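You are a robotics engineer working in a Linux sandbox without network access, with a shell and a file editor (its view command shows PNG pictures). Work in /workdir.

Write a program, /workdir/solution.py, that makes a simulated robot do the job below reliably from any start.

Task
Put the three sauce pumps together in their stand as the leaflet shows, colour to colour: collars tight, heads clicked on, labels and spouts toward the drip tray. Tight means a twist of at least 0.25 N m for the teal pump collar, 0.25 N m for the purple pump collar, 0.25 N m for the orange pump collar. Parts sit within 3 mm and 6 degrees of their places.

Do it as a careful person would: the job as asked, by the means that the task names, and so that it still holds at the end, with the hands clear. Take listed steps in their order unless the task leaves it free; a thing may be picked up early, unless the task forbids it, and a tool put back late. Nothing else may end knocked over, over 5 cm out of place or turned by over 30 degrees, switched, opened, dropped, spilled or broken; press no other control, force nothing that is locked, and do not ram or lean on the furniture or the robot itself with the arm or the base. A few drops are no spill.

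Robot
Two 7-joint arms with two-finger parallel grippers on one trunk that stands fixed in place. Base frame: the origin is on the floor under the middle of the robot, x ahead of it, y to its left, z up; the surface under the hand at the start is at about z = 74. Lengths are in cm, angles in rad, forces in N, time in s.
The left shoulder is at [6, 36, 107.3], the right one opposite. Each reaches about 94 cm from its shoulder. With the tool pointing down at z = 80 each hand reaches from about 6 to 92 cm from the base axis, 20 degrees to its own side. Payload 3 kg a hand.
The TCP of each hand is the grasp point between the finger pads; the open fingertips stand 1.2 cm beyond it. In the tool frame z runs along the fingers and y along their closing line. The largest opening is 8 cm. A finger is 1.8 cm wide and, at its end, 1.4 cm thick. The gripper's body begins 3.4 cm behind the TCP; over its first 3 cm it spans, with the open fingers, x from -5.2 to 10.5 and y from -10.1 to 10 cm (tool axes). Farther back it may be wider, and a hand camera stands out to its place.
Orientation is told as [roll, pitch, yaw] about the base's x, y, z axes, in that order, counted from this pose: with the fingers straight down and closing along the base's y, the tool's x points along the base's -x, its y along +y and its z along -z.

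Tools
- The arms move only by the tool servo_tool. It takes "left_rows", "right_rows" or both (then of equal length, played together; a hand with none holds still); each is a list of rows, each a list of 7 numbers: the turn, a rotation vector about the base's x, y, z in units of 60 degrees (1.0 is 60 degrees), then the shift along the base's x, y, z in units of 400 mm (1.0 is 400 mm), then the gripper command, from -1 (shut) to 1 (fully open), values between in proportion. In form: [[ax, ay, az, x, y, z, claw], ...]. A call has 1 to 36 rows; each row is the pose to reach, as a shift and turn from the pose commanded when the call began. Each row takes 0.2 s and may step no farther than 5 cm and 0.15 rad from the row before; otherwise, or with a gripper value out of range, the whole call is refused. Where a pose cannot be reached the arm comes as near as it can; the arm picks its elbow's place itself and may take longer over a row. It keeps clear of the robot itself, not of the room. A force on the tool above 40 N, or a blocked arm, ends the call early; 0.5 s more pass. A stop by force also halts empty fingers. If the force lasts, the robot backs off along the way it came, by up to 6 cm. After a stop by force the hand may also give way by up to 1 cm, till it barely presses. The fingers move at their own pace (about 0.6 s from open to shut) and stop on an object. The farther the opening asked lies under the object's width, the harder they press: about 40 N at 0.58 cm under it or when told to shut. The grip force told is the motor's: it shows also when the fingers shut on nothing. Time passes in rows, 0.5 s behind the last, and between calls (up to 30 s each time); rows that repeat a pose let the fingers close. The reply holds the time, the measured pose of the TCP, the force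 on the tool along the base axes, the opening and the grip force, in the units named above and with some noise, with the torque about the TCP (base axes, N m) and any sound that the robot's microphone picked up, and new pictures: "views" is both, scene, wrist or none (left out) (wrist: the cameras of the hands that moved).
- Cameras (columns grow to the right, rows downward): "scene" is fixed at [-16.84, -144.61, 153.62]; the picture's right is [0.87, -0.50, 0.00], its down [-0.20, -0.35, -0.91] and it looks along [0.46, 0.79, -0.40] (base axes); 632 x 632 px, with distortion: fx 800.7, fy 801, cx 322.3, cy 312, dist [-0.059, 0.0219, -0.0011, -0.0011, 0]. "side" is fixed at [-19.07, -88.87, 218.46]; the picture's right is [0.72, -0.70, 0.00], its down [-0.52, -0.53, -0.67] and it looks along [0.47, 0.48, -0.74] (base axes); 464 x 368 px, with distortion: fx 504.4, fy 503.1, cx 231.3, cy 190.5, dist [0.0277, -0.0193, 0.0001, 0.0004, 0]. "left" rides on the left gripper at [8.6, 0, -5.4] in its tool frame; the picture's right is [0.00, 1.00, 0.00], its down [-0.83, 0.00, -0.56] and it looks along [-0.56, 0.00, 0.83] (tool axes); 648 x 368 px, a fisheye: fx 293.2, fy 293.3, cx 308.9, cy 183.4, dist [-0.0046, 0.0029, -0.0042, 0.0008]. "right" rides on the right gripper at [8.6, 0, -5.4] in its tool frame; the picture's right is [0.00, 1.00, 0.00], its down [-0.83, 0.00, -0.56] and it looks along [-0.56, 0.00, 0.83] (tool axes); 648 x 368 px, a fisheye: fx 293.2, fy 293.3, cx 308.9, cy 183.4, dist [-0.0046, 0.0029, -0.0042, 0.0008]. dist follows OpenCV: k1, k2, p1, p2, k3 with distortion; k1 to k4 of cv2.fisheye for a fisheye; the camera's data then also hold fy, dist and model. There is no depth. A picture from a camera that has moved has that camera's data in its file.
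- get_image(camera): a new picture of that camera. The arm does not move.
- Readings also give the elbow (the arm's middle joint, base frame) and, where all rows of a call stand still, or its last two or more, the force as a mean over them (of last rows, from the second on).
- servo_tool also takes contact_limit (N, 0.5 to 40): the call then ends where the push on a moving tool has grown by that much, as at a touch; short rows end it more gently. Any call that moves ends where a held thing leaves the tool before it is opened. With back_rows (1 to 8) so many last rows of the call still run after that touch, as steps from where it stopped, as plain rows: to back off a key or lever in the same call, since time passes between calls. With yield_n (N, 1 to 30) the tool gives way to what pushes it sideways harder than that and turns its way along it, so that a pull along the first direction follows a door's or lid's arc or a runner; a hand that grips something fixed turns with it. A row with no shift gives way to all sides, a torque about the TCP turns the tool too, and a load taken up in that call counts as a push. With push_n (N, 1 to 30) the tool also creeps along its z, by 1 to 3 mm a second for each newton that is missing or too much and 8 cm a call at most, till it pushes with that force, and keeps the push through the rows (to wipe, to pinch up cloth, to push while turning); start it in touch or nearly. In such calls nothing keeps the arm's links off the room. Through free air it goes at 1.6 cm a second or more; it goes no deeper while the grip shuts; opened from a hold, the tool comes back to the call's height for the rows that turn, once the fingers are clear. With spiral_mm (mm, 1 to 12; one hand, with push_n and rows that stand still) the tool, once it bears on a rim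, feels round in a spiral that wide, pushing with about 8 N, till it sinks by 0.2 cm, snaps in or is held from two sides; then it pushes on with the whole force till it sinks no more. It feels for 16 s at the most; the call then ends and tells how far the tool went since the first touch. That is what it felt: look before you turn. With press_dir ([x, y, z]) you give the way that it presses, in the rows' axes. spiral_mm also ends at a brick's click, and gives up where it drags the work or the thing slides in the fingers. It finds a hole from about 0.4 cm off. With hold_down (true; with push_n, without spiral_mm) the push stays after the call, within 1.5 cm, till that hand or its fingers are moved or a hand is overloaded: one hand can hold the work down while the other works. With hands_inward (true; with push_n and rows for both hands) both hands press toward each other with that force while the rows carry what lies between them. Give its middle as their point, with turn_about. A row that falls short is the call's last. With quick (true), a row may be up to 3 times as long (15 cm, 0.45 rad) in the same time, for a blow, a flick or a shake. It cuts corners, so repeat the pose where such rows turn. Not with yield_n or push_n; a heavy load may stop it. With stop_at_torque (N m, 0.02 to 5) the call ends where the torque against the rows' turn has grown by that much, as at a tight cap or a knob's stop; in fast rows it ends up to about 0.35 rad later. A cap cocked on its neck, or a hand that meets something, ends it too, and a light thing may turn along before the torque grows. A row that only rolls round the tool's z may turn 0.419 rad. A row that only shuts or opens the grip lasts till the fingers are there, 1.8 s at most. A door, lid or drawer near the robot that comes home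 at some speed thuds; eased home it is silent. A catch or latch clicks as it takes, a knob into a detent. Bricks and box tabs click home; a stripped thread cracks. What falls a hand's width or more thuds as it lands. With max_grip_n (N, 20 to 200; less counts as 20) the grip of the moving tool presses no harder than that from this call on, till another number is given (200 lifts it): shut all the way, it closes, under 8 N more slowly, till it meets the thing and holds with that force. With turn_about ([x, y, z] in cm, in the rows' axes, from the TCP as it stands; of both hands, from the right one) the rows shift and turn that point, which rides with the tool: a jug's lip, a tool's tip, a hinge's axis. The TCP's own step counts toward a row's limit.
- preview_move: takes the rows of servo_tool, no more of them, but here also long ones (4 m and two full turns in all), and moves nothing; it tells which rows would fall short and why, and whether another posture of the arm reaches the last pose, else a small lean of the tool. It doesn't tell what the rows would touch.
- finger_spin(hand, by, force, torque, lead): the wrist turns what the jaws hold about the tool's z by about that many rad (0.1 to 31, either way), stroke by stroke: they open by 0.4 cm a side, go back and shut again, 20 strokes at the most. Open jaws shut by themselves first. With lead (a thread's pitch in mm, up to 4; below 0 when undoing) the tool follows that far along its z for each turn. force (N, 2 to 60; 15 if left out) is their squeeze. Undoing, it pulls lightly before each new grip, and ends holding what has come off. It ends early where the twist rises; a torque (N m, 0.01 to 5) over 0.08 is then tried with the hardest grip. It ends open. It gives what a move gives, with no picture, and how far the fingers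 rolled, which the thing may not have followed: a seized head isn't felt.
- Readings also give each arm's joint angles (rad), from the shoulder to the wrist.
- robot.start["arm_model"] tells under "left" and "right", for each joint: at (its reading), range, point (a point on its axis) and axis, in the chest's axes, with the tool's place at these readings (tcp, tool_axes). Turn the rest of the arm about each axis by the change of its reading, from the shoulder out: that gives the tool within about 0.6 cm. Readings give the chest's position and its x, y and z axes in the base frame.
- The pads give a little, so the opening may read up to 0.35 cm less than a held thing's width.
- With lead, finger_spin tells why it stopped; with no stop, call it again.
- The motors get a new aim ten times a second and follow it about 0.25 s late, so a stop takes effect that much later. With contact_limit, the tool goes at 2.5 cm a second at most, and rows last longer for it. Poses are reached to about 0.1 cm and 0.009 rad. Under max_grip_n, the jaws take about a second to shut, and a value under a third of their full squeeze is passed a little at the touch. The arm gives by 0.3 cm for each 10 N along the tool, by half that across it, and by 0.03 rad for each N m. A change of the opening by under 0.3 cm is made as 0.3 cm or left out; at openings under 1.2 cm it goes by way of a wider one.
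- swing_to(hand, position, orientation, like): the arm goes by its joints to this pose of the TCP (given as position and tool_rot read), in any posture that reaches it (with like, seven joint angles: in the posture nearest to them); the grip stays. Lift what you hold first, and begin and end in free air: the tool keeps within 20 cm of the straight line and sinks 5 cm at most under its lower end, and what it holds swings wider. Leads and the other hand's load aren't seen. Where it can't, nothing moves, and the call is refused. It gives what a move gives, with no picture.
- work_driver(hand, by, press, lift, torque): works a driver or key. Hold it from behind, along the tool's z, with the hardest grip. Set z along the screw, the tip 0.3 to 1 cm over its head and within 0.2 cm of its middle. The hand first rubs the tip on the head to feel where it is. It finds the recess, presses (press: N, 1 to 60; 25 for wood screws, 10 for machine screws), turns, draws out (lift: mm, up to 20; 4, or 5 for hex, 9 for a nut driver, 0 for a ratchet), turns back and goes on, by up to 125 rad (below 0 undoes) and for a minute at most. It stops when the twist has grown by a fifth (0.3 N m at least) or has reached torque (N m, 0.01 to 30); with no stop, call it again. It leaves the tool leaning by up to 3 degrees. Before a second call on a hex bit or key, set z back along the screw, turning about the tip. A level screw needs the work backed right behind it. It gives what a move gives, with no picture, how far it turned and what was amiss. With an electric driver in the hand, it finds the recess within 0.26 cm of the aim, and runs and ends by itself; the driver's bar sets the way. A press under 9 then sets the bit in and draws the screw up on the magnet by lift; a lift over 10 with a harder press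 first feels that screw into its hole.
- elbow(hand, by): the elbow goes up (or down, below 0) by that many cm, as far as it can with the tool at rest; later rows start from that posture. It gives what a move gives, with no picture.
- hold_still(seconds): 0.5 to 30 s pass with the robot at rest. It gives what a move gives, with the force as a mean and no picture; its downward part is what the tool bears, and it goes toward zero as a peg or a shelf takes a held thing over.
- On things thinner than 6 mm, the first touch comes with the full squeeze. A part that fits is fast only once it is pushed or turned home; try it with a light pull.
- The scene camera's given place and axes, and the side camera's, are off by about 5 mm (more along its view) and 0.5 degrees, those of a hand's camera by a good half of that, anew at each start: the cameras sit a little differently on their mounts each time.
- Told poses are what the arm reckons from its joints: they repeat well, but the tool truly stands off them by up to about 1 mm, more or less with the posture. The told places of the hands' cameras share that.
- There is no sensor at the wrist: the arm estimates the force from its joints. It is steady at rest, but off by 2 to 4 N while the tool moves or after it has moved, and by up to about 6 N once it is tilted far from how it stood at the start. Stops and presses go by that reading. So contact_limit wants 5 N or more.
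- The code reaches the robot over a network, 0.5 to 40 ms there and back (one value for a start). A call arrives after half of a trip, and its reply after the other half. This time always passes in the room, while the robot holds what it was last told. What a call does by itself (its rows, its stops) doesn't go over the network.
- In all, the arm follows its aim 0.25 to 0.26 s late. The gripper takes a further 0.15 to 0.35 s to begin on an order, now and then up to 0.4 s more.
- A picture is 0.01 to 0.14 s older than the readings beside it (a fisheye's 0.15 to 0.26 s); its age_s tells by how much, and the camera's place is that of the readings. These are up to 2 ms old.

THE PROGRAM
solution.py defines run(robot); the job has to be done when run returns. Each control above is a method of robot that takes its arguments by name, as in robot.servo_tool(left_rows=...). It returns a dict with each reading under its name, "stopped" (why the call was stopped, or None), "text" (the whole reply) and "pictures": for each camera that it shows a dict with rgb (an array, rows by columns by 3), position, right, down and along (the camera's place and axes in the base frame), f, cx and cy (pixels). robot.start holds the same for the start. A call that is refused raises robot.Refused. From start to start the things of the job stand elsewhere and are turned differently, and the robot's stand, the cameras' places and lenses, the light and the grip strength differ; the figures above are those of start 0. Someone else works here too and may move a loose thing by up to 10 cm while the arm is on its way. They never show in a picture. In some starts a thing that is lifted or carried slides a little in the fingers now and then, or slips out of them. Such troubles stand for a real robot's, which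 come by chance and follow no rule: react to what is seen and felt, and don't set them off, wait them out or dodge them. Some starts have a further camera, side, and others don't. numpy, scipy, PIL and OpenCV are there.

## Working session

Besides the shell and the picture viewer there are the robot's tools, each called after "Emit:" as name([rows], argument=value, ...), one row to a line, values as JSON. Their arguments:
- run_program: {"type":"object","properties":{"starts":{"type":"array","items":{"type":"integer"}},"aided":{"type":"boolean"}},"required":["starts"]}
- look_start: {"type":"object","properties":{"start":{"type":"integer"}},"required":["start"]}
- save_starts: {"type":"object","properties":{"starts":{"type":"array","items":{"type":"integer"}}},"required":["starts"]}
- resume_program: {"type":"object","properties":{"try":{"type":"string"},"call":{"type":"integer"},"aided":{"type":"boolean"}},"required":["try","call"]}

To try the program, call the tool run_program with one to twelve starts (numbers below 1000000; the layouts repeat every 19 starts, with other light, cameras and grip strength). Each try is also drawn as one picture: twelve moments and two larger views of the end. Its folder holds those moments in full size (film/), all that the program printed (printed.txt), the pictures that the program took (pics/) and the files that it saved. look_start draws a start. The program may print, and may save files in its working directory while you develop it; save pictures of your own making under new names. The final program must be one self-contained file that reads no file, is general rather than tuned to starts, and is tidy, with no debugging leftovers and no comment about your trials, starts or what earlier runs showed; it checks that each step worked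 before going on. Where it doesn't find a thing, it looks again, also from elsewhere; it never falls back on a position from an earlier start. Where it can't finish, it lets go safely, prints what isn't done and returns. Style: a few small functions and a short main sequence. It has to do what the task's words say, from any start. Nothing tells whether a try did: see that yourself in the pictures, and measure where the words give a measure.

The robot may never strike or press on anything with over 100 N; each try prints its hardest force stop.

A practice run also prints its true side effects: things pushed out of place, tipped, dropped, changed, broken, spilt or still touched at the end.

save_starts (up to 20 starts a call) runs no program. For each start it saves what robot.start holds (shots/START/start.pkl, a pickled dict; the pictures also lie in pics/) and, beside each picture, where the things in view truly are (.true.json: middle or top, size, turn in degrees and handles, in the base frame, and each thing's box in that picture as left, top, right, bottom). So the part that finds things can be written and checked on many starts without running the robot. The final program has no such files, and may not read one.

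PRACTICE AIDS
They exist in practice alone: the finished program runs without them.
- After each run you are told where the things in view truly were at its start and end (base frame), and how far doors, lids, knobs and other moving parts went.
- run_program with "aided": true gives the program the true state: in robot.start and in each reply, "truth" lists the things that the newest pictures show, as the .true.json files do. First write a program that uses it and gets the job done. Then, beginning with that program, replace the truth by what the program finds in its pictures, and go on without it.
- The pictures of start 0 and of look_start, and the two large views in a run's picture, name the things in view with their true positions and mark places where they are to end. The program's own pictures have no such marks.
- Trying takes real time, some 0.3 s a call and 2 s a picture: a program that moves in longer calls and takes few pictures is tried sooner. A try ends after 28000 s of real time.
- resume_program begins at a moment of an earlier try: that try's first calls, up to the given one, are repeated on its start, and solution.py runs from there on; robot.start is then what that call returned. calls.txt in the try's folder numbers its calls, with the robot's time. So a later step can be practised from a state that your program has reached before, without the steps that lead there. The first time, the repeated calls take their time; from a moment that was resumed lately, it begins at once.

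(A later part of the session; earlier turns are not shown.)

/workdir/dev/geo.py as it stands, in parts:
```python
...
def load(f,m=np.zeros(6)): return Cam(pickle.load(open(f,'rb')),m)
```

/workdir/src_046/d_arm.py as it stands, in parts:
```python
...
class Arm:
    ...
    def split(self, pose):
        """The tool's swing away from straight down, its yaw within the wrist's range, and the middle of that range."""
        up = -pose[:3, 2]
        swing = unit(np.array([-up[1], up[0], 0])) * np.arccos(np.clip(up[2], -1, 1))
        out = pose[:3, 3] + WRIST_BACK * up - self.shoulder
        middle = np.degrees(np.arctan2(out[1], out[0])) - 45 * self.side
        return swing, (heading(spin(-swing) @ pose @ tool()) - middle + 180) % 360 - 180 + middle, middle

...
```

```bash
cd /workdir && sed -n '1130,1490p' solution.py
```

```text
# ---------------------------------------------------------------- handling

def confirm(part, view):
    """Refit a loose part with one more picture, which has to show it about where it was."""
    looks, was = part.looks(), part.pose
    fresh = fit(looks, was, [view], spread([1, 1, .02], [.1, .1, 10]), pivot=shift(*part.middle))
    old, new = (support(looks, pose, [view]) for pose in (was, fresh))
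    moved = np.linalg.norm(carry(fresh @ inverse(was), part.middle) - part.middle)
    if max(old, new) < FOUND[part.kind] * .65 or moved > .6 and new > old + .15:
        part.views = []
        raise Trouble(f'the {part} is not where it was')
    if len(part.views) > 2 and moved > .25 and new > old + .25:     # nudged since the older pictures
        part.pose, part.views = fresh, []
    part.views = part.views[-7:] + [view]
    if part.kind in REST and was[2, 3] > TABLE + 8:                 # held by its pump
        pose = fit(looks, part.pose, part.views, spread([.3, .3, .06], [1, 1, 6]), (5, 3, 2, 2))
    else:
        pose = refine(part, part.pose, part.views, reaches=(5, 3, 2, 2))[1]
    is_round = SYMMETRY[part.kind] < 90                             # its turn can't be seen, so the planned one stays
    part.pose = pose @ turn('z', -heading(inverse(was) @ pose)) if is_round else pose


def approach(scene, arm, part, grasp):
    """Bring the fingers to the part, looking twice on the way."""
    scene.use(arm).opening, lead = grasp.opening, grasp.lead
    tips = carry(backed(part.pose @ grasp.pose, lead, lead), np.concatenate(fingers(grasp.opening)))[:, 2].min()
    over = lead + max(0, carry(part.pose, part.solid.corners)[:, 2].max() + 1.6 - tips)
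    for way in (over + 7, over):
        arm.travel(backed(part.pose @ grasp.pose, way, lead))
        view = arm.look()
        if scene.rack.pose is not None and part.middle[2] < TABLE + 4:
            view.mask(scene.rack.pose, RACK_BAR)
        confirm(part, view)
    goal, part.views, arm.lead = part.pose @ grasp.pose, [], lead
    arm.move(backed(goal, over, lead))
    for aim in [goal] if goal[2, 2] < -.99 else [backed(goal, lead, lead), goal]:
        if arm.feel(aim, 8, step=.45) > .35:
            arm.missed.append(goal)
            raise Trouble(f'the fingers met something over the {part}')


def take(scene, arm, part, grasp):
    approach(scene, arm, part, grasp)
    arm.grip(0, 20 if part.kind == 'tube' else 45)
    if not max(grasp.width - .5, .08) < arm.width < grasp.width + .35:
        raise Trouble(f'the fingers missed the {part}')
    unsquared = offset(np.eye(4), inverse(arm.pose) @ part.pose @ grasp.pose) * [1, 0, 1, 0, 1, 0]
    arm.load = Load(part, grasp, nudged(np.eye(4), unsquared) @ inverse(grasp.pose), arm.width)
    if grasp.lead > 3:              # out from under the rack, where it could not be put back from above
        arm.load.origin = shift(*bare_spot(scene, part)[:3, 3]) @ grounded(part, part.pose)
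        arm.move(backed(arm.pose, grasp.lead, grasp.lead), step=1.5)


def sight_load(arm, view):
    """Measure how the part sits in the hand, where it may have slid or swung."""
    load, kind, looks = arm.load, arm.load.part.kind, arm.load.part.looks()
    doubt = spread([.06, .04, .3], [.5, .5 if kind == 'tube' else 4, 6 if kind == 'head' else .5])
    slides = [shift(z=z) @ turn('y', pitch) for z in (0, .5, 1.1) for pitch in ((0,) if kind == 'tube' else (0, 8, -8))]
    slides += [turn('z', yaw) for yaw in (9, -9) if kind == 'head']
    found = []
    for index, slide in enumerate(slides):
        pose = fit(looks, arm.pose @ slide @ load.hold, [view], doubt, (10, 8, 5, 4, 3), arm.pose, bleed=2)
        found.append((support(looks, pose, [view]) - .12 * (index > 0), inverse(arm.pose) @ pose))
    score, hold = max(found, key=first)
    moved = np.linalg.norm(carry(hold, load.part.solid.corners) - carry(load.hold, load.part.solid.corners), axis=1).max()
    if score > FOUND[kind] * .6:
        load.hold = hold if moved > .4 else nudged(load.hold, offset(load.hold, hold) / 2)


def sight_swing(scene, arm):
    """Measure how far a held tube has swung between the fingers, by where its tip shows against the bare table."""
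    load = arm.load
    arm.travel(shift(*(bare_spot(scene, load.part) - arm.pose @ load.hold)[:3, 3] + [0, 0, 13]) @ arm.pose)
    view = arm.look()
    probes = box([-.1, 0, .1], [0], np.r_[np.linspace(-4, -8.6, 8), np.linspace(-9, -10, 8)]).reshape(3, 16, 3)

    def shown(hold):
        values = view.sample('pale', carry(arm.pose @ hold, probes))[0]
        return values[:, :8].mean() - values[:, 8:].mean()
    hold = max((shift(z=.45) @ turn('y', swing) @ shift(z=-.45) @ load.hold for swing in range(-30, 31)), key=shown)
    if shown(hold) > .5:
        load.hold = hold


def sight_seat(scene, part, view):
    """Where the part has to go, as this picture shows it."""
    stand = scene.sight_stand([view])
    seat = scene.seat(part, stand)
    if part.kind in REST:
        under = scene.part('tube' if part.kind == 'collar' else 'collar', part.colour)
        pose = fit(under.looks(), scene.seat(under, stand), [view], spread([.15, .15, .03], .1), (5, 3, 2, 2))
        seat[:2, 3] = pose[:2, 3]
    return seat


def withdraw(arm):
    """Open the fingers a little, and draw the hand away."""
    load, arm.load = arm.load, None
    if load:
        load.part.pose = arm.pose @ load.hold
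    arm.grip(load.grasp.opening if load else arm.opening or max(arm.width + 1.3, 2.4))
    arm.move(backed(arm.pose, arm.lead, arm.lead), arm.lifted(backed(arm.pose, arm.lead + 3, arm.lead)), step=2.5)


def let_go(arm):
    """Leave the part, and see where it has come to rest."""
    part = arm.load.part
    withdraw(arm)
    view = arm.look()
    pose = fit(part.looks(), part.pose, [view], spread([.2, .2, .1], [1.5, 1.5, 6]))
    score = support(part.looks(), pose, [view])
    if score > FOUND[part.kind] * .8:
        part.pose, part.views = pose, [view]


def put_down(arm, place):
    load = arm.load
    height = 3 + (ENTRY['tube'] if load.part.kind == 'tube' else 0)
    arm.travel(shift(z=height) @ place @ inverse(load.hold))
    sight_load(arm, arm.look())
    arm.move(shift(z=height - 1.5) @ place @ inverse(load.hold))
    if arm.feel(place @ inverse(load.hold), 7, 1.0) > .9:
        arm.move(shift(z=2) @ arm.pose)
        raise Trouble(f'something is in the way under the {load.part}')
    let_go(arm)


def insert(scene, arm, twist):
    """Bring the held part over its seat and lower it in; if it catches, push, and then feel round for the hole."""
    load, part = arm.load, arm.load.part
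    entry, rest, snug = ENTRY[part.kind], REST.get(part.kind, 0), SNUG[part.kind]
    enough = snug + .2 if part.kind == 'collar' else snug           # its thread draws a collar down the rest
    for ahead in (0, .25, -.25):
        if ahead and part.kind == 'tube':
            sight_swing(scene, arm)
        arm.travel(shift(z=entry + 1.6) @ scene.seat(part, arm.stand) @ twist @ inverse(load.hold))
        view = arm.look()
        sight_load(arm, view)
        goal = shift(z=rest) @ sight_seat(scene, part, view) @ twist @ inverse(load.hold)
        goal[:2, 3] += ahead * goal[:2, 2]          # in a tilted hand, the part's place along the fingers is least sure
        arm.move(shift(z=entry + .7 - rest) @ goal)
        gap = arm.feel(goal, 7, .7)
        for least, means in ((snug, {}), (enough, {'spiral_mm': 4})):
            if least < gap < 5.6:
                arm.servo([arm.pose] * 10, push_n=9, press_dir=[0, 0, -1], **means)
                gap = arm.feel(shift(z=goal[2, 3] - arm.pose[2, 3]) @ arm.pose, 7, .4)
        if gap <= enough:
            return
        arm.move(shift(z=entry + 1.6 - rest - gap) @ arm.pose, step=1.5)
    raise Trouble(f'the {part} does not go in')


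def straighten(scene, arm, yaw):
    """Turn a held part that is on its pump, and set the pump upright in its pocket if it leans."""
    now, wanted = arm.load.part.pose, scene.seat(arm.load.part, arm.stand)
    place = wanted if np.hypot(*(now - wanted)[:2, 3]) > .4 else now
    arm.move(shift(*place[:2, 3], now[2, 3]) @ turn('z', yaw) @ inverse(arm.load.hold), step=1)
    arm.feel(arm.pose, 7, .6)


def square(arm):
    """Whether the hand stands on the held collar's axis, as it must for turning it."""
    wanted = inverse(FASTENING['collar'][0].pose)[:3, 3]
    return tilt(arm.pose @ tool()) < 2.5 and (abs(arm.load.hold[:3, 3] - wanted) < [.25, .25, .4]).all()


def pull_up(arm):
    """Turn a collar on with the hardest grip till it has borne the whole twist for some seconds; tell the twist that it bore."""
    _, yaw, middle = arm.split(arm.pose)
    arm.opening = arm.width
    arm.move(arm.pose @ turn('z', min(0, yaw - middle + 40)))       # room for the wrist
    arm.grip(0)
    felt = [0.0]
    while sum(twist > TWIST for twist in felt) < 8 and len(felt) < 45:
        degrees = 2 if felt[-1] < TWIST + .15 else .5               # much more would turn the stand
        felt.append(arm.servo([arm.pose @ turn('z', degrees)] * 2)[arm.name + '_moment'][2])
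    arm.servo([arm.pose @ turn('z', -2.5)] * 2)                     # within the bottle's play in its pocket
    return sorted(felt)[-5]


def tighten(scene, arm):
    """Screw the held collar down till it resists, and pull it tight."""
    load, arm.load = arm.load, None
    stopped = arm.call('finger_spin', hand=arm.name, by=22, force=20, torque=LEAST_TWIST, lead=3.0)['stopped'] or ''
    load.part.fastened = 'torque asked for' in stopped and pull_up(arm) > LEAST_TWIST
    arm.load = Load(load.part, load.grasp, inverse(arm.pose) @ scene.seat(load.part, arm.stand), 0)


def click(arm):
    """Press the held head down till it snaps on, and ease off; fingers under its top stay low, to sink clear as they open."""
    for force in (20,) if arm.load.part.fastened else (20, 30):
        reply = arm.servo([arm.pose] * 14, push_n=force, press_dir=[0, 0, -1])
        if 'heard' in reply['text']:
            break
    arm.load.part.fastened = True
    arm.servo([arm.pose] * 2)
    if arm.force[2] > 6:
        cm_per_newton = .055 if tilt(arm.pose @ tool()) < 60 else .02
        arm.servo([shift(z=cm_per_newton * arm.force[2]) @ arm.pose] * 3)


def seat(scene, part, way):
    """Take the part to its seat, unless it is on it already, and fasten it if the grasp allows."""
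    arm, perched = way.arm, scene.perched(part)
    take(scene, arm, part, way.grasp)
    if not perched:
        part.fastened = False
        insert(scene, arm, inverse(scene.seat(part)) @ way.goal)
    else:
        straighten(scene, arm, heading(way.goal))
    if part.kind == 'collar' and (perched or square(arm)):
        tighten(scene, arm)
    if part.kind == 'head':
        click(arm)
    let_go(arm)


def stage(scene, part, way):
    """Put the part where it is easier to get at."""
    take(scene, way.arm, part, way.grasp)
    put_down(way.arm, way.goal)
    part.staged = True
    if part.toppled:
        scene.inspect(part, scene.survey(part.middle, 22, (180, 100, -100)))


def drag_out(scene, part, way):
    """Draw a collar out from under the rack, with the fingertips on its top."""
    arm = way.arm
    approach(scene, arm, part, way.grasp)
    arm.feel(arm.pose, 5, .7)
    pull = shift(*-4.5 * unit(arm.pose[:2, 2]))
    arm.servo(arm.line(arm.pose, pull @ arm.pose, .3), push_n=7, press_dir=[0, 0, -1])
    part.pose = pull @ part.pose
    withdraw(arm)


def make_room(scene, part):
    """Put aside a loose neighbour that keeps the hands from the part, or draw the part out to where they get at it."""
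    for other in blockers(scene, part):
        way = plan_staging(scene, other)
        if way:
            return stage(scene, other, way)
    way = easiest_grasp(scene, part, scene.known(part))
    if way.cost < np.inf and not way.grasp.width:
        return drag_out(scene, part, way)
    part.views = []
    raise Trouble(f'no hand can get at the {part}')


def advance(scene, part):
    """Take the next step with this part, once it is known where it is and where any dropped part has ended up."""
    for other in [part] + [other for other in scene.parts if other.pose is not None and not other.seated]:
        if not other.views:
            return scene.find(other)
    if part.kind == 'bottle' and not part.labelled:
        scene.identify(part)
    if len(part.views) < 3 and not scene.perched(part) and np.hypot(*(part.pose - scene.stand.pose)[:2, 3]) < 11:
        return scene.find(part)
    if scene.perched(part):
        way = plan_fastening(scene, part)
    else:
        way = plan_seating(scene, part) if part.kind != 'bottle' or part.labelled else None
    detour = plan_staging(scene, part) if not way or way.cost > 5.5 and not scene.perched(part) else None
    if way and not (detour and detour.cost < way.cost - 1.5):
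        seat(scene, part, way)
    elif detour:
        stage(scene, part, detour)
    else:
        make_room(scene, part)


def recover(scene):
    """Put back what a hand holds, and draw the hands clear."""
    for arm in scene.arms:
        try:
            if arm.load:
                put_down(arm, arm.load.origin)
        except Trouble as trouble:
            print(trouble)
        try:
            if arm.load or arm.opening == 0 or arm.lifted(arm.pose)[2, 3] > arm.pose[2, 3] + .5:
                withdraw(arm)
        except Trouble as trouble:
            print(trouble)


def attempt(scene, step, *arguments):
    try:
        step(scene, *arguments)
    except (Trouble, np.linalg.LinAlgError) as trouble:
        print(trouble)
        recover(scene)
        return False
    return True


def deliver(scene, part):
    """Go on with a part till it is seen in its place, and fast."""
    troubles = 0
    for _ in range(20):
        part.seated = scene.at_seat(part) and (part.fastened or part.kind not in REST)
        if part.seated or troubles > 5:
            return
        troubles += not attempt(scene, advance, part)


def clear_the_way(scene):
    """Collars and heads that the hands could not get at beside standing bottles are put aside first."""
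    for part in scene.every('collar', 'head'):
        for _ in range(3):
            way = part.views and hemmed_in(scene, part) and plan_staging(scene, part)
            if not way or attempt(scene, stage, part, way):
                break
            attempt(scene, Scene.find, part)


def ready(scene, part):
    """Whether the parts that go under this one are in place."""
    below = list(SEAT_Z)[1:list(SEAT_Z).index(part.kind)]
    return all(any(other.seated and other.colour == part.colour for other in scene.every(kind)) for kind in below)


def precedence(part):
    """Toppled heads go first, as they need the most room; otherwise from right to left."""
    return not (part.kind == 'head' and part.toppled), POCKET_Y.get(part.colour, np.inf)


def assemble(scene):
    for kind in SEAT_Z:
        if kind == 'bottle':
            clear_the_way(scene)
        for part in sorted(scene.every(kind), key=precedence):
            if ready(scene, part):
                deliver(scene, part)


def review(scene):
    """Look the finished stand over, and put right what has not stayed."""
    views = scene.survey(scene.stand.middle + [0, 0, 7], 27, (180, 135, -135))
    scene.sight_stand(views)
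    for part in scene.every('head'):
        if part.seated:
            scene.inspect(part, views)
            deliver(scene, part)


def park(scene):
    for arm in scene.arms:
        arm.travel(arm.home)


def run(robot):
    scene = Scene(robot)
    if any(attempt(scene, Scene.explore) for _ in range(3)):
        assemble(scene)
        attempt(scene, review)
    attempt(scene, park)
    undone = [str(part) for part in scene.parts if not part.seated]
    print('Not done: ' + ', '.join(undone) if undone else 'All three pumps stand assembled.')
```

```bash
cd /workdir && grep -n -E "finger_spin|hold_still|swing|elbow" runs/049_start240/calls.txt | head -40; awk '{print $4}' runs/049_start240/calls.txt | sort | uniq -c
```

```text
12:12 20.8 s elbow
31:31 55.4 s elbow
49:49 106.8 s elbow
224:224 547.8 s finger_spin
280:280 633.7 s elbow
293:293 659.7 s elbow
302:302 676.0 s elbow
311:311 692.2 s elbow
318:318 703.8 s elbow
327:327 724.8 s elbow
334:334 736.1 s elbow
343:343 761.0 s swing_to
378:378 829.2 s elbow
387:387 848.8 s elbow
390:390 853.4 s elbow
395:395 862.2 s elbow
408:408 888.7 s elbow
417:417 911.2 s elbow
422:422 921.1 s elbow
431:431 937.2 s elbow
467:467 1009.4 s elbow
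470:470 1014.7 s elbow
497:497 1074.0 s elbow
502:502 1082.3 s elbow
505:505 1087.3 s elbow
510:510 1096.5 s elbow
519:519 1112.7 s elbow
571:571 1225.4 s elbow
578:578 1238.7 s elbow
581:581 1242.5 s elbow
588:588 1255.6 s elbow
597:597 1271.3 s elbow
627:627 1334.1 s swing_to
640:640 1360.9 s elbow
647:647 1373.7 s elbow
656:656 1395.7 s elbow
659:659 1401.1 s elbow
664:664 1409.6 s elbow
667:667 1414.2 s elbow
670:670 1419.2 s elbow
     42 elbow
      3 finger_spin
    282 get_image
    541 servo_tool
      2 swing_to
```

```bash
cd /workdir && sed -n 200,275p runs/049_start240/calls.txt | tr '\n' ';'; echo; python - <<'E'
import re,glob,json,os
import numpy as np
calls=[l.split() for l in open('runs/049_start240/calls.txt')]
imgs=[c for c in calls if c[3]=='get_image']
fs=sorted(f for f in glob.glob('runs/049_start240/pics/*.json') if not os.path.basename(f).startswith('000'))
print(len(imgs),len(fs))
for f in fs:
    n=int(os.path.basename(f)[:3])
    if 195<n<285:
        j=json.load(open(f)); print(os.path.basename(f), np.round(j['position'],1), np.round(j['along'],2))
E
```

```text
200 432.6 s servo_tool;201 436.7 s servo_tool;202 436.8 s get_image;203 437.9 s servo_tool;204 442.7 s servo_tool;205 443.9 s servo_tool;206 445.6 s servo_tool;207 445.6 s get_image;208 449.1 s servo_tool;209 449.2 s get_image;210 452.7 s servo_tool;211 452.7 s get_image;212 456.2 s servo_tool;213 456.3 s get_image;214 463.0 s servo_tool;215 463.0 s get_image;216 464.4 s servo_tool;217 464.4 s get_image;218 465.5 s servo_tool;219 466.3 s servo_tool;220 468.2 s servo_tool;221 469.8 s servo_tool;222 471.3 s servo_tool;223 472.4 s servo_tool;224 547.8 s finger_spin;225 548.9 s servo_tool;226 550.2 s servo_tool;227 551.1 s servo_tool;228 552.0 s servo_tool;229 553.0 s servo_tool;230 553.9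 s servo_tool;231 554.8 s servo_tool;232 555.7 s servo_tool;233 556.6 s servo_tool;234 557.5 s servo_tool;235 558.5 s servo_tool;236 559.4 s servo_tool;237 560.3 s servo_tool;238 561.2 s servo_tool;239 562.1 s servo_tool;240 563.0 s servo_tool;241 564.0 s servo_tool;242 564.9 s servo_tool;243 565.8 s servo_tool;244 566.7 s servo_tool;245 567.6 s servo_tool;246 568.5 s servo_tool;247 569.5 s servo_tool;248 570.4 s servo_tool;249 571.3 s servo_tool;250 573.0 s servo_tool;251 573.0 s get_image;252 576.6 s servo_tool;253 576.6 s get_image;254 580.1 s servo_tool;255 580.1 s get_image;256 583.7 s servo_tool;257 583.7 s get_image;258 589.9 s servo_tool;259 589.9 s get_image;260 593.6 s servo_tool;261 593.6 s get_image;262 597.2 s servo_tool;263 597.2 s get_image;264 600.7 s servo_tool;265 600.8 s get_image;266 603.3 s servo_tool;267 603.4 s get_image;268 606.1 s servo_tool;269 606.1 s get_image;270 609.8 s servo_tool;271 609.9 s get_image;272 613.6 s servo_tool;273 613.6 s get_image;274 617.3 s servo_tool;275 617.3 s get_image;
282 282
196_right.json [ 68.7 -25.4  96. ] [ 0.63  0.29 -0.72]
202_right.json [ 63.2  -5.8 101.8] [ 0.49  0.49 -0.72]
208_right.json [62.9 -6.2 98. ] [ 0.49  0.49 -0.72]
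210_right.json [ 67.9 -38.3 102.9] [ 0.69  0.1  -0.72]
212_right.json [ 67.9 -38.2  95.9] [ 0.69  0.09 -0.72]
219_right.json [ 63.1   2.7 101.8] [ 0.49  0.5  -0.71]
224_right.json [62.9  2.4 97.8] [ 0.49  0.49 -0.72]
227_right.json [ 62.  -24.8  92.5] [ 0.07  0.6  -0.8 ]
229_right.json [ 62.  -24.5  85.6] [ 0.08  0.59 -0.81]
234_right.json [ 62.4 -15.1  94.4] [ 0.62  0.63 -0.47]
239_right.json [ 61.5 -16.   94.8] [ 0.63  0.64 -0.45]
242_right.json [ 65.9 -19.1 104.4] [ 0.22  0.58 -0.78]
244_right.json [ 57.7  -7.4 104.4] [ 0.62  0.   -0.79]
246_right.json [ 65.8   4.1 104.5] [ 0.21 -0.58 -0.79]
248_right.json [ 62.5 -14.2 101.9] [ 0.5   0.46 -0.73]
250_right.json [ 62.5 -14.3  94.8] [ 0.5   0.47 -0.73]
```

```bash
cd /workdir && sed -n '1,30p;108,240p;277,345p;385,425p;510,580p' solution.py
```

```text
"""Assemble three sauce pumps in their stand: tray, bottles, tubes, collars, heads.

Every thing is a set of convex pieces.  Its pose is found by fitting their outline to the pictures of the
hand cameras, and the same pieces keep the hands clear of it.  Lengths are in cm, poses are 4 x 4 matrices.
"""
import itertools
from collections import namedtuple

import cv2
import numpy as np
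from scipy import ndimage
from scipy.spatial import ConvexHull
from scipy.spatial.transform import Rotation

TABLE = 74.0
BOARD, RACK_TOP = 1.2, 11.2         # over the table
CRUISE = TABLE + 18.7               # hands and loads travel above this height
CAMERA = np.array([8.6, 0, -5.4])   # in the tool's axes
HOME_JOINTS = [-.27, -.4, 0, 2.55, 0, 1, -.28]
WRIST_BACK, KNUCKLE = 20.7, 8.8     # from the TCP back to the wrist's joint, and aside to it
TWIST, LEAST_TWIST = .55, .4        # N m; both lie well over the .25 that counts as tight, as the wrist's reading is rough
POCKET_Y = {'orange': -8.5, 'purple': 0.0, 'teal': 8.5}
COLOURS = tuple(POCKET_Y)
SEAT_Z = {'tray': 1.0, 'bottle': 1.0, 'tube': 11.8, 'collar': 10.4, 'head': 14.5}     # in the leaflet's order
ENTRY = {'tray': 1.7, 'bottle': 2.0, 'tube': 8.8, 'collar': 5.4, 'head': 1.3}         # above the seat, where it first meets it
SNUG = {'tray': .14, 'bottle': .28, 'tube': .28, 'collar': .28, 'head': .28}          # above the seat, at which it counts as in
REST = {'collar': .7, 'head': .87}                                                    # above the seat, till it is fastened
SYMMETRY = {'tray': 180, 'bottle': 360, 'tube': 15, 'collar': 15, 'head': 360}        # degrees


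    return np.r_[np.broadcast_to(cm, 3), np.radians(np.broadcast_to(degrees, 3))]


# ---------------------------------------------------------------- shapes
# A thing's origin is the middle of its foot; its label or spout faces -x.

def box(xs, ys, zs):
    return np.array(list(itertools.product(xs, ys, zs)), float)


def ring(z, radius, half_x=0.0, half_y=0.0):
    """A circle, or a rectangle with corners of that radius."""
    angles = np.radians(np.arange(7.5, 360, 15))
    x, y = np.cos(angles), np.sin(angles)
    return np.c_[radius * x + np.sign(x) * max(half_x - radius, 0),
                 radius * y + np.sign(y) * max(half_y - radius, 0), np.full(len(x), z)]


def rod(low, high, radius):
    return np.r_[ring(low, radius), ring(high, radius)]


def pipe(start, end, radius):
    """A rod between two points of the x-z plane."""
    dx, dz = np.subtract(end, start)
    place = shift(start[0], 0, start[1]) @ turn('y', np.degrees(np.arctan2(dx, dz)))
    return carry(place, rod(0, np.hypot(dx, dz), radius))


BOTTLE = [np.r_[ring(0, .6, 2.3, 2.3), ring(.4, .6, 2.56, 2.56), ring(8.6, .6, 2.56, 2.56), ring(9.2, .6, 2, 2)],
          rod(9.2, 10.8, 1.46)]
LABEL = box([-2.6, -2.58], [-1.87, 1.87], [3.52, 8.0])
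BOSS = [rod(0, .2, 1.4), rod(.2, 2, .65)]
STEM = rod(2, 4, .39)
DIP = [rod(-2.7, 0, .85), rod(-8.8, -2.7, .3)]
COLLAR = [rod(0, 2, 1.97)]
COLLAR_HOLE, COLLAR_MOUTH, OVER = ring(2, .78), ring(0, 1.62), shift(z=2) @ turn('x', 180)
HEAD = [rod(0, 1.2, .87), rod(1.2, 2.6, 1.3), pipe((-1, 1.98), (-5.05, 1.85), .38), pipe((-4.9, 1.9), (-5.75, 1.25), .36)]
TRAY = [np.r_[ring(0, .5, 2.35, 11), ring(1.6, .5, 2.35, 11)]]
TRAY_RIM, TRAY_FLOOR = ring(1.52, .45, 2.33, 10.98), ring(.28, .3, 2.09, 10.74)
STAND = [box([-6.9, 6.9], [-12.5, 12.5], [0, 1.4]), box([-1, 6.9], [-12.5, 12.5], [0, 3])]
STAND_TOP = [box([-6.9, -1], [-12.5, 12.5], [1.43]), box([-1], [-12.5, 12.5], [1.43, 3]), box([-1, 6.9], [-12.5, 12.5], [3])]
POCKETS = [box([.35, 5.8], [y - 2.7, y + 2.7], [3]) for y in POCKET_Y.values()]
STAND_LABELS = {c: [box([-1.02, .27], [y - 2.73, y + 2.73], [2.2, 3.02])] for c, y in POCKET_Y.items()}
RACK = [box([-1.7, 1.7], [-12.2, 12.2], [-1, 0]), box([-1.7, 1.7], [-12.2, -11], [-10, 0]),
        box([-1.7, 1.7], [11, 12.2], [-10, 0])]
RACK_BAR = [box([-1.7, 1.7], [y, y + 3.05], [-1, 0]) for y in np.arange(-12.2, 12, 3.05)]
PARTS_BOARD = [box([-25.1, 4], [-12.1, 12.1], [-RACK_TOP, BOARD - RACK_TOP])]     # from the top of its rack
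LEAFLET = [np.r_[box([16.5, 40], [-26, 26], [0]), box([32, 40], [-26, 26], [27])]]
FINGER = [box([-.9, .9], [0, 1.4], [-.6, 1.2]),
          np.r_[box([-.9, .9], [0, 1.4], [-.6]), box([-1.05, 1.05], [.3, 2.6], [-2.2, -3.4])]]
PALM = [np.r_[box([-2.1, 2.1], [-10.2, 10.2], [-3.4, -10.3]), box([-3.2, 3.2], [-3, 3], [-8, -10.3])],
        box([-5.2, -2], [-1.6, 1.6], [-4.3, -8]), box([2, 9], [-.6, .6], [-6.2, -9.8]),
        carry(shift(*CAMERA) @ turn('y', -34), box([-1.25, 1.25], [-1.25, 1.25], [0, -2.5]))]
PALM_FACE = [np.r_[box([-2.2, 2.2], [y, y + 2], [-3.4]), box([-3, 3], [y, y + 2], [-6])] for y in range(-10, 10, 2)]
WRIST = [rod(-27, -10.3, 4.7), box([-3.5, 3.5], [-10, 10], [-11, -15.5])]


def fingers(width):
    return [(piece + [0, width / 2, 0]) * [1, side, 1] for piece in FINGER for side in (1, -1)]


class Solid:
    """Convex pieces that tell how far points lie outside them."""

    def __init__(self, pieces):
        self.pieces = pieces
        self.planes = [np.unique(ConvexHull(piece).equations.round(4), axis=0) for piece in pieces]
        self.corners = np.concatenate(pieces)
        self.low, self.high = self.corners.min(0), self.corners.max(0)

    def distance(self, points):
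        return np.min([(points @ planes[:, :3].T + planes[:, 3]).max(1) for planes in self.planes], axis=0)

    def lattice(self, step, margin=0.0):
        axes = [np.linspace(a - margin, b + margin, int((b - a + 2 * margin) / step) + 2) for a, b in zip(self.low, self.high)]
        return box(*axes)


SOLIDS = {kind: Solid(pieces) for kind, pieces in dict(
    stand=STAND, rack=RACK, board=PARTS_BOARD, leaflet=LEAFLET, tray=TRAY, bottle=BOTTLE, tube=BOSS + [STEM] + DIP,
    collar=COLLAR, head=HEAD).items()}


class Thing:
    def __init__(self, kind, colour=None, pose=None):
        self.kind, self.colour, self.pose = kind, colour, pose
        self.solid = SOLIDS[kind]
        self.views = []                 # the pictures that show it where it is now
        self.labelled = False           # whether it is known on which side a bottle's label is
        self.fastened = False           # whether a collar has come tight, or a head has clicked on
        self.staged = False             # whether it has been put where it is easy to get at
        self.seated = False

    def __str__(self):
        return f'{self.colour} {self.kind}' if self.colour else self.kind

    @property
    def middle(self):
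        return carry(self.pose, (self.solid.low + self.solid.high) / 2)

    @property
    def toppled(self):
        return self.pose is not None and tilt(self.pose) > 55

    def looks(self, rough=False):
        """For each picture channel: its name, the pieces whose outline shows in it, and any that stand before them."""
        if self.kind == 'stand':
            return [('white', STAND_TOP), *STAND_LABELS.items()] if rough else [('grey', STAND_TOP), ('grey', POCKETS)]
        if self.kind == 'tray':
            return [('lines', [TRAY_RIM]), ('lines', [TRAY_FLOOR])]
        if self.kind == 'bottle':
            return [('glass', BOTTLE)] + ([(self.colour, [LABEL])] if self.colour and not rough else [])
        if self.kind == 'tube':
            return [(self.colour, BOSS, STEM), ('grey', [STEM])] + ([('grey', DIP)] if self.toppled else [])
        return [(self.colour, self.solid.pieces)]


# ---------------------------------------------------------------- pictures

RIM = np.ones((9, 9), np.uint8)     # the margin kept from what hides the view


def glassiness(warm, green):
    """A bottle shows by its label, by its green tinge, and by paling the wood behind it."""
    label = cv2.morphologyEx(np.uint8((green < -.045) | (warm > .68)), cv2.MORPH_OPEN, np.ones((2, 2)))
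    label = cv2.morphologyEx(label, cv2.MORPH_CLOSE, np.ones((7, 7)))
    veil = np.clip((.39 - warm) / .1, 0, 1)
    tinge = np.clip((green + .015 * warm - .002) / .033, -.5, 1.4) * veil
    pale = cv2.morphologyEx(np.minimum(veil, np.clip((warm - .09) / .08, 0, 1)), cv2.MORPH_OPEN, np.ones((5, 5)))
    return cv2.GaussianBlur(np.where(label, 1, np.minimum(tinge * (1 - pale) + pale, 1.4)), (0, 0), 1.3)


    def tints(self):
        """Warmth and greenness, freed of the camera's colour cast by way of the wooden table."""
        red, green, blue = cv2.split(np.log(cv2.GaussianBlur(self.rgb.astype(np.float32), (0, 0), .8) + 5))
        warm, greenish = red - blue, green - .6 * red - .4 * blue
        wood = (self.free > 0) & (warm > .25) & (warm < .7) & (abs(greenish) < .1)
        if wood.sum() < 2000:
            return warm, greenish - .02
        return warm - np.median(warm[wood]) + .44, greenish - np.median(greenish[wood])

    def channel(self, name):
        """How much each pixel looks like the named stuff, from 0 to 1."""
        if name not in self.channels:
            warm, green = self.tints()
            logs = np.log(cv2.GaussianBlur(self.rgb.astype(np.float32), (0, 0), .6) + 10)
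            if name == 'glass':
                value = glassiness(warm, green)
            elif name == 'white':
                value = np.minimum((.4 - abs(warm)) / .2, (logs.mean(2) - np.median(logs.mean(2)[self.free > 0]) - .1) / .3)
            elif name == 'lines':
                slope = np.sqrt(sum(cv2.Sobel(logs, -1, k, 1 - k) ** 2 for k in (0, 1)).mean(2)) / 8
                slope = cv2.GaussianBlur(slope, (0, 0), 1)
                value = np.tanh((slope - np.percentile(slope[self.free > 0], 30)) / .16)
            else:
                value = {'teal': np.minimum((green - .02) / .25, (-warm - 1.1 * green + .05) / .15),
                         'purple': (-green - .04) / .26, 'orange': (warm - .5) / .45,
                         'pale': (.38 - warm) / .15, 'grey': (logs.mean(2) - 2.5) / 3.1}[name]
            self.channels[name] = np.clip(value, 0, 1).astype(np.float32)
        return self.channels[name]

    def sample(self, name, points):
        """The channel's values at these points, and which of them are in sight."""
        pixels = self.project(points).astype(np.float32).reshape(-1, points.shape[-2], 2)
        values, seen = (cv2.remap(image, pixels, None, cv2.INTER_LINEAR).reshape(points.shape[:-1])
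                        for image in (self.channel(name), self.free))
        return values, seen > .99


def outline(pieces, before, pose, view, spacing=5.0):
    """Points on the pieces' common outline as the camera sees it, and the outward step of one pixel at each."""
    eye = view.pose[:3, 3]
    rays = [carry(pose, piece) - eye for piece in pieces + before]
    ahead = unit(unit(np.concatenate(rays)).mean(0))
    right = unit(np.cross(ahead, [.36, .48, .8]))
    plane = np.array([right, np.cross(ahead, right)]).T
    hulls = []
    for ray in rays:
        flat = ray @ plane / np.maximum(ray @ ahead, 1e-3)[:, None]
        corners = ray[cv2.convexHull(flat.astype(np.float32), returnPoints=False)[:, 0]]
        following = np.roll(corners, -1, 0)
        hulls.append((corners, following, unit(np.cross(following, corners))))
    points, normals = [], []
    for k, (corners, following, outward) in enumerate(hulls[:len(pieces)]):
        ends = np.r_[0, np.cumsum(np.linalg.norm(unit(following) - unit(corners), axis=1))] * view.focal[0]
        where = np.interp(np.arange(spacing / 2, ends[-1], spacing), ends, np.arange(len(ends)))
        side = where.astype(int)
        ray = corners[side] + (where - side)[:, None] * (following - corners)[side]
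        shows = np.ones(len(ray), bool)
        for other in hulls[:k] + hulls[k + 1:]:
            shows &= ((unit(ray) + outward[side] * 1.5 / view.focal[0]) @ other[2].T).max(1) > 0
        points.append(ray[shows])
        normals.append(outward[side][shows])
    points, normals = np.concatenate(points), np.concatenate(normals)
    return points + eye, normals * np.linalg.norm(points, axis=1, keepdims=True) / view.focal[0]


def faces(pose, view):
    """Whether the camera sees the front of a bottle's label."""
    return unit(carry(inverse(pose), view.pose[:3, 3]) - LABEL.mean(0))[0] < -.2



def fit(looks, pose, views, doubt, reaches=(8, 8, 5, 3, 2, 2), pivot=None, trust=.25, bleed=.25):
    """The pose near the given one whose outline lies best on the pictures' edges.

    The doubt is told in the thing's own axes, or in those of the pivot.
    """
    frame = guess = pose if pivot is None else pivot
    inside = inverse(frame) @ pose
    for reach in reaches:
        points, normals, misses, weights = map(np.concatenate, zip(*(edges(looks, frame @ inside, v, reach) for v in views)))
        slopes = np.c_[levers(frame, points, normals), np.ones(len(points))]
        frame = nudged(frame, robust_step(slopes, misses, trust * weights ** 2, np.r_[offset(frame, guess), 0],
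                                          np.r_[doubt, bleed], reach / 2.5))
    return frame @ inside


def support(looks, pose, views):
    """The share of the outline in sight that lies on a clear edge."""
    _, _, misses, weights = map(np.concatenate, zip(*(edges(looks, pose, view, 3) for view in views)))
    return float((np.minimum(weights * 2, 1) * np.exp(-(misses / 2) ** 4)).sum() / (len(misses) + 5))


def calibrate(stand, arm, views):
    """Fit the camera's seat on its mount, together with the stand's place as this arm reckons it."""
    pose, doubt = stand.pose, np.r_[spread([3, 3, .05], [.1, .1, 5]), spread(.5, .6), .25]
    for reach in (12, 12, 8, 5, 3, 2, 2, 2):
        rows = []
        for view in views:
            points, normals, misses, weights = edges(stand.looks(rough=reach > 3), pose, view, reach)
            rows.append(np.c_[levers(pose, points, normals), -levers(view.pose, points, normals), np.ones(len(points)),
                              misses, weights ** 2 / 4])
        rows = np.concatenate(rows)
        known = np.r_[offset(pose, stand.pose), offset(arm.mount, np.eye(4)), 0]
        step = robust_step(rows[:, :-2], rows[:, -2], rows[:, -1], known, doubt, reach / 2.5)
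        pose, arm.mount = nudged(pose, step[:6]), nudged(arm.mount, step[6:12])
    return pose


# ---------------------------------------------------------------- searching



def rested(thing, pose):
    """The pose set flat on the floor that it is near, and how it is then free to move; None if it is not near one."""
    axis = np.abs(pose[2, :3]).argmax()
    up = pose[:3, axis] * np.sign(pose[2, axis])
    flat = pose.copy()
    flat[:3, :3] = spin(unit(np.cross(up, [0, 0, 1])) * np.arccos(min(up[2], 1)))[:3, :3] @ pose[:3, :3]
    middle = thing.solid.corners.mean(0)
    flat[:3, 3] += carry(pose, middle) - carry(flat, middle)
    gaps = [floor - carry(flat, thing.solid.corners)[:, 2].min() for floor in (TABLE, TABLE + BOARD)]
    if thing.kind == 'tube':
        gaps = [TABLE + RACK_TOP - flat[2, 3]]
    gap = min(gaps, key=abs)
    if up[2] > .95 and abs(gap) < .9 and (axis == 2 or thing.kind == 'bottle'):
        level = np.arange(3) == axis
        return shift(z=gap) @ flat, spread(np.where(level, .01, 1), np.where(level, 20, .1))


def refine(thing, pose, views, rough=False, reaches=(8, 5, 3, 2, 2)):
    """The support and pose of the best fit nearby; lying flat on a floor is the likelier."""
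    looks = Thing(thing.kind, thing.colour, pose).looks(rough)
    free = fit(looks, pose, views, spread(1, 15), reaches)
    found = [(support(looks, free, views) - .04, free)]
    resting = rested(thing, free) or rested(thing, pose)
    if resting:
        flat = fit(looks, resting[0], views, resting[1], reaches)
        found.append((support(looks, flat, views), flat))
    return max(found, key=first)


def variants(thing, pose):
    """Poses that a fit may have mistaken for this one."""
    middle = shift(*(thing.solid.low + thing.solid.high) / 2)
    turns = [turn(axis, angle) for axis in 'xy' for angle in (-9, 9)] + [shift(z=-.4), shift(z=.4)]
    turns += {'bottle': [turn('z', 30), turn('z', -30)] + [shift(z=z) @ turn('x', 180) for z in (-1, -2.2)],
              'stand': [turn('z', 180)]}.get(thing.kind, [])
    lying = [shift(*carry(pose, [0, 0, .6])) @ turn('zy', yaw, 85) @ shift(z=-.6)
             for yaw in range(0, 360, 20) if thing.kind == 'tube']
    return [pose @ middle @ t @ inverse(middle) for t in turns] + lying


def search(thing, views, low, high, others):
    """The support and pose of the thing's best match in that box of space."""
    step, (probes, weights), headings, other_turns, size, places = SEARCH[thing.kind]
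    volume = Volume(views, thing.looks(True)[0][0], low, high, step)
    for other in others:
        volume.erase(other, .6)
    highest = 3.3 if thing.kind in ('stand', 'tray', 'bottle') else 20
    poses = [pose for turns, count in (([turn('z', a) for a in headings], 8), (other_turns, 9)) if turns
             for pose in distinct(volume.match(thing.solid, probes, weights, turns, size, places, highest), thing.solid, count)]
    found = [refine(thing, pose, views, True, (12, 8, 8, 5, 3, 2)) for pose in poses]
    for count in (3, 1, 0):
        found = [pair for pair in found if volume.vacant(carry(pair[1], probes[weights > 0]))] or [(0, shift(*low))]
        found.sort(key=first, reverse=True)
        if tilt(found[0][1]) < 1 and found[0][0] > .6:
            break
        places = [carry(pose, probes[weights > 0].mean(0)) for _, pose in found]
        leaders = [pose for k, (_, pose) in enumerate(found) if all(np.linalg.norm(places[k] - p) > 3 for p in places[:k])]
        found += [refine(thing, variant, views, True) for pose in leaders[:count] for variant in variants(thing, pose)]
    return found[0]


def right_way_up(pose, views):
    """A collar's pose, turned over if need be: its top has the small hole, and its foot the wide mouth."""
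    def shown(pose):
        return sum(support([('grey', [rim])], pose, [view]) for rim, side in ((COLLAR_HOLE, 1), (COLLAR_MOUTH, -1))
                   for view in views if side * unit(carry(inverse(pose), view.pose[:3, 3]))[2] > .35)
    return max(pose, pose @ OVER, key=shown)
```

```bash
cd /workdir && python - <<'E'
import re,glob,json,os
import numpy as np, cv2
calls=[l.split() for l in open('runs/049_start240/calls.txt')]
imgs=[c for c in calls if c[3]=='get_image']
fs=sorted((f for f in glob.glob('runs/049_start240/pics/*.json') if not os.path.basename(f).startswith('000')), key=lambda f:int(os.path.basename(f).split('_')[0]))
tiles=[]
for c,f in zip(imgs,fs):
    if 200<int(c[0])<=266:
        j=json.load(open(f)); print(c[0],c[1],os.path.basename(f), np.round(j['position'],1), np.round(j['along'],2))
        im=cv2.imread(f[:-4]+'png'); cv2.putText(im,c[0],(5,25),0,.9,(0,255,255),2); tiles.append(im)
tiles=tiles[:12]
while len(tiles)%3: tiles.append(tiles[0]*0)
cv2.imwrite('tmp/m240.png',np.vstack([np.hstack(tiles[i:i+3]) for i in range(0,len(tiles),3)]))
E
cat dev/*.py | grep -n "def " | head -40; ls dev tmp/*.py
```

```text
202 436.8 234_right.json [ 62.4 -15.1  94.4] [ 0.62  0.63 -0.47]
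207 445.6 239_right.json [ 61.5 -16.   94.8] [ 0.63  0.64 -0.45]
209 449.2 242_right.json [ 65.9 -19.1 104.4] [ 0.22  0.58 -0.78]
211 452.7 244_right.json [ 57.7  -7.4 104.4] [ 0.62  0.   -0.79]
213 456.3 246_right.json [ 65.8   4.1 104.5] [ 0.21 -0.58 -0.79]
215 463.0 248_right.json [ 62.5 -14.2 101.9] [ 0.5   0.46 -0.73]
217 464.4 250_right.json [ 62.5 -14.3  94.8] [ 0.5   0.47 -0.73]
251 573.0 285_right.json [ 61.8 -10.1  99.5] [ 0.53  0.17 -0.83]
253 576.6 287_right.json [ 65.6 -19.2 103.7] [ 0.21  0.58 -0.79]
255 580.1 290_right.json [ 57.6  -7.6 103.7] [ 0.62  0.   -0.79]
257 583.7 292_right.json [ 65.6   4.  103.7] [ 0.21 -0.58 -0.79]
259 589.9 294_right.json [ 61.  -11.  101.6] [ 0.6   0.25 -0.76]
261 593.6 296_right.json [ 65.9 -19.2 103.7] [ 0.21  0.58 -0.78]
263 597.2 298_right.json [ 57.7  -7.6 103.7] [ 0.62 -0.   -0.78]
265 600.8 300_right.json [ 65.8   4.1 103.7] [ 0.21 -0.58 -0.79]
19:    def res(m,each=False):
37:def rot(v): return Rot.from_rotvec(v).as_matrix()
38:def rotz(a): return rot([0,0,a])
39:def tool(yaw=0.0, pitch=0.0, roll=0.0):
43:    def __init__(s, robot, name):
48:    def take(s, r):
59:    def show(s,tag=''):
61:    def split(s,p,R):
67:    def rows(s, p, R, step, turn):
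76:    def servo(s,rows,**kw):
78:    def move(s, p=None, R=None, step=4.5, turn=0.14, rest=0, **kw):
87:    def grip(s, w, n=1, **kw):
90:    def pic(s, tag=None, cam=None):
96:    def look(s, target, dist, yaw, pitch, off=0.0, tag=None):
107:def case(run,ns,kind,colour):
122:def desc(part,w):
125:def walk(sc,part):
139:def run(robot):
143:    def drop(scene, part):
171:def dropset(kind):
180:def crop(v,c,half,scale,items=(),base=None):
183:def sheet(ims,n,path='/tmp/a.png'):
185:def edit(p,*pairs):
191:def between(p,a,b,new):
194:def run(robot):
218:def run(robot):
220:    def shot(h,tag):
259:def run(robot):
285:def run(robot):
314:def run(robot):
317:    def upd(h,tag=None):
346:def run(robot):
349:    def upd(h,tag=None):
351:    def pr(*ns): print('   ',[(n,T[n]['centre'],T[n]['yaw'],T[n]['tilt']) for n in ns])
369:def run(robot):
372:    def upd(h,tag=None):
374:    def pr(*ns): print('   ',[(n,T[n]['centre'],T[n]['yaw'],T[n]['tilt']) for n in ns])
401:def run(robot):
409:    def shot(h,cam,yaw,pitch,tag):
423:def run(robot):
tmp/b152.py
tmp/brute.py
tmp/brute2.py
tmp/e1.py
tmp/e2.py
tmp/e3.py
tmp/e4.py
tmp/e5.py
tmp/e6.py
tmp/endcheck.py
tmp/ghost.py
tmp/look19.py
tmp/mask.py
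tmp/perch.py
tmp/sheet.py
tmp/state.py
tmp/t6.py
tmp/t7.py
tmp/t8.py
tmp/tight.py
tmp/tight2.py
tmp/u2.py
tmp/under.py
tmp/unw.py

dev:
ba.py
base.py
brief.sh
cases.py
drops.py
dropset.py
ed.py
ex1.py
ex2.py
ex3.py
ex4.py
ex5.py
ex6.py
ex7.py
ex8.py
ex9.py
falltest.py
geo.py
hooks.py
inhand.py
m1.py
m2.py
m3.py
meas.py
mkposes.py
moves.py
movetest.py
off.py
plantest.py
posture.py
racktest.py
racktest2.py
resume.py
st1.py
stress.py
t1.py
t10.py
t11.py
t12.py
t13.py
t2.py
t20.py
t21.py
t22.py
t23.py
t24.py
t25.py
t3.py
t4.py
t5.py
t6.py
t7.py
t8.py
t9.py
t_hook.py
```

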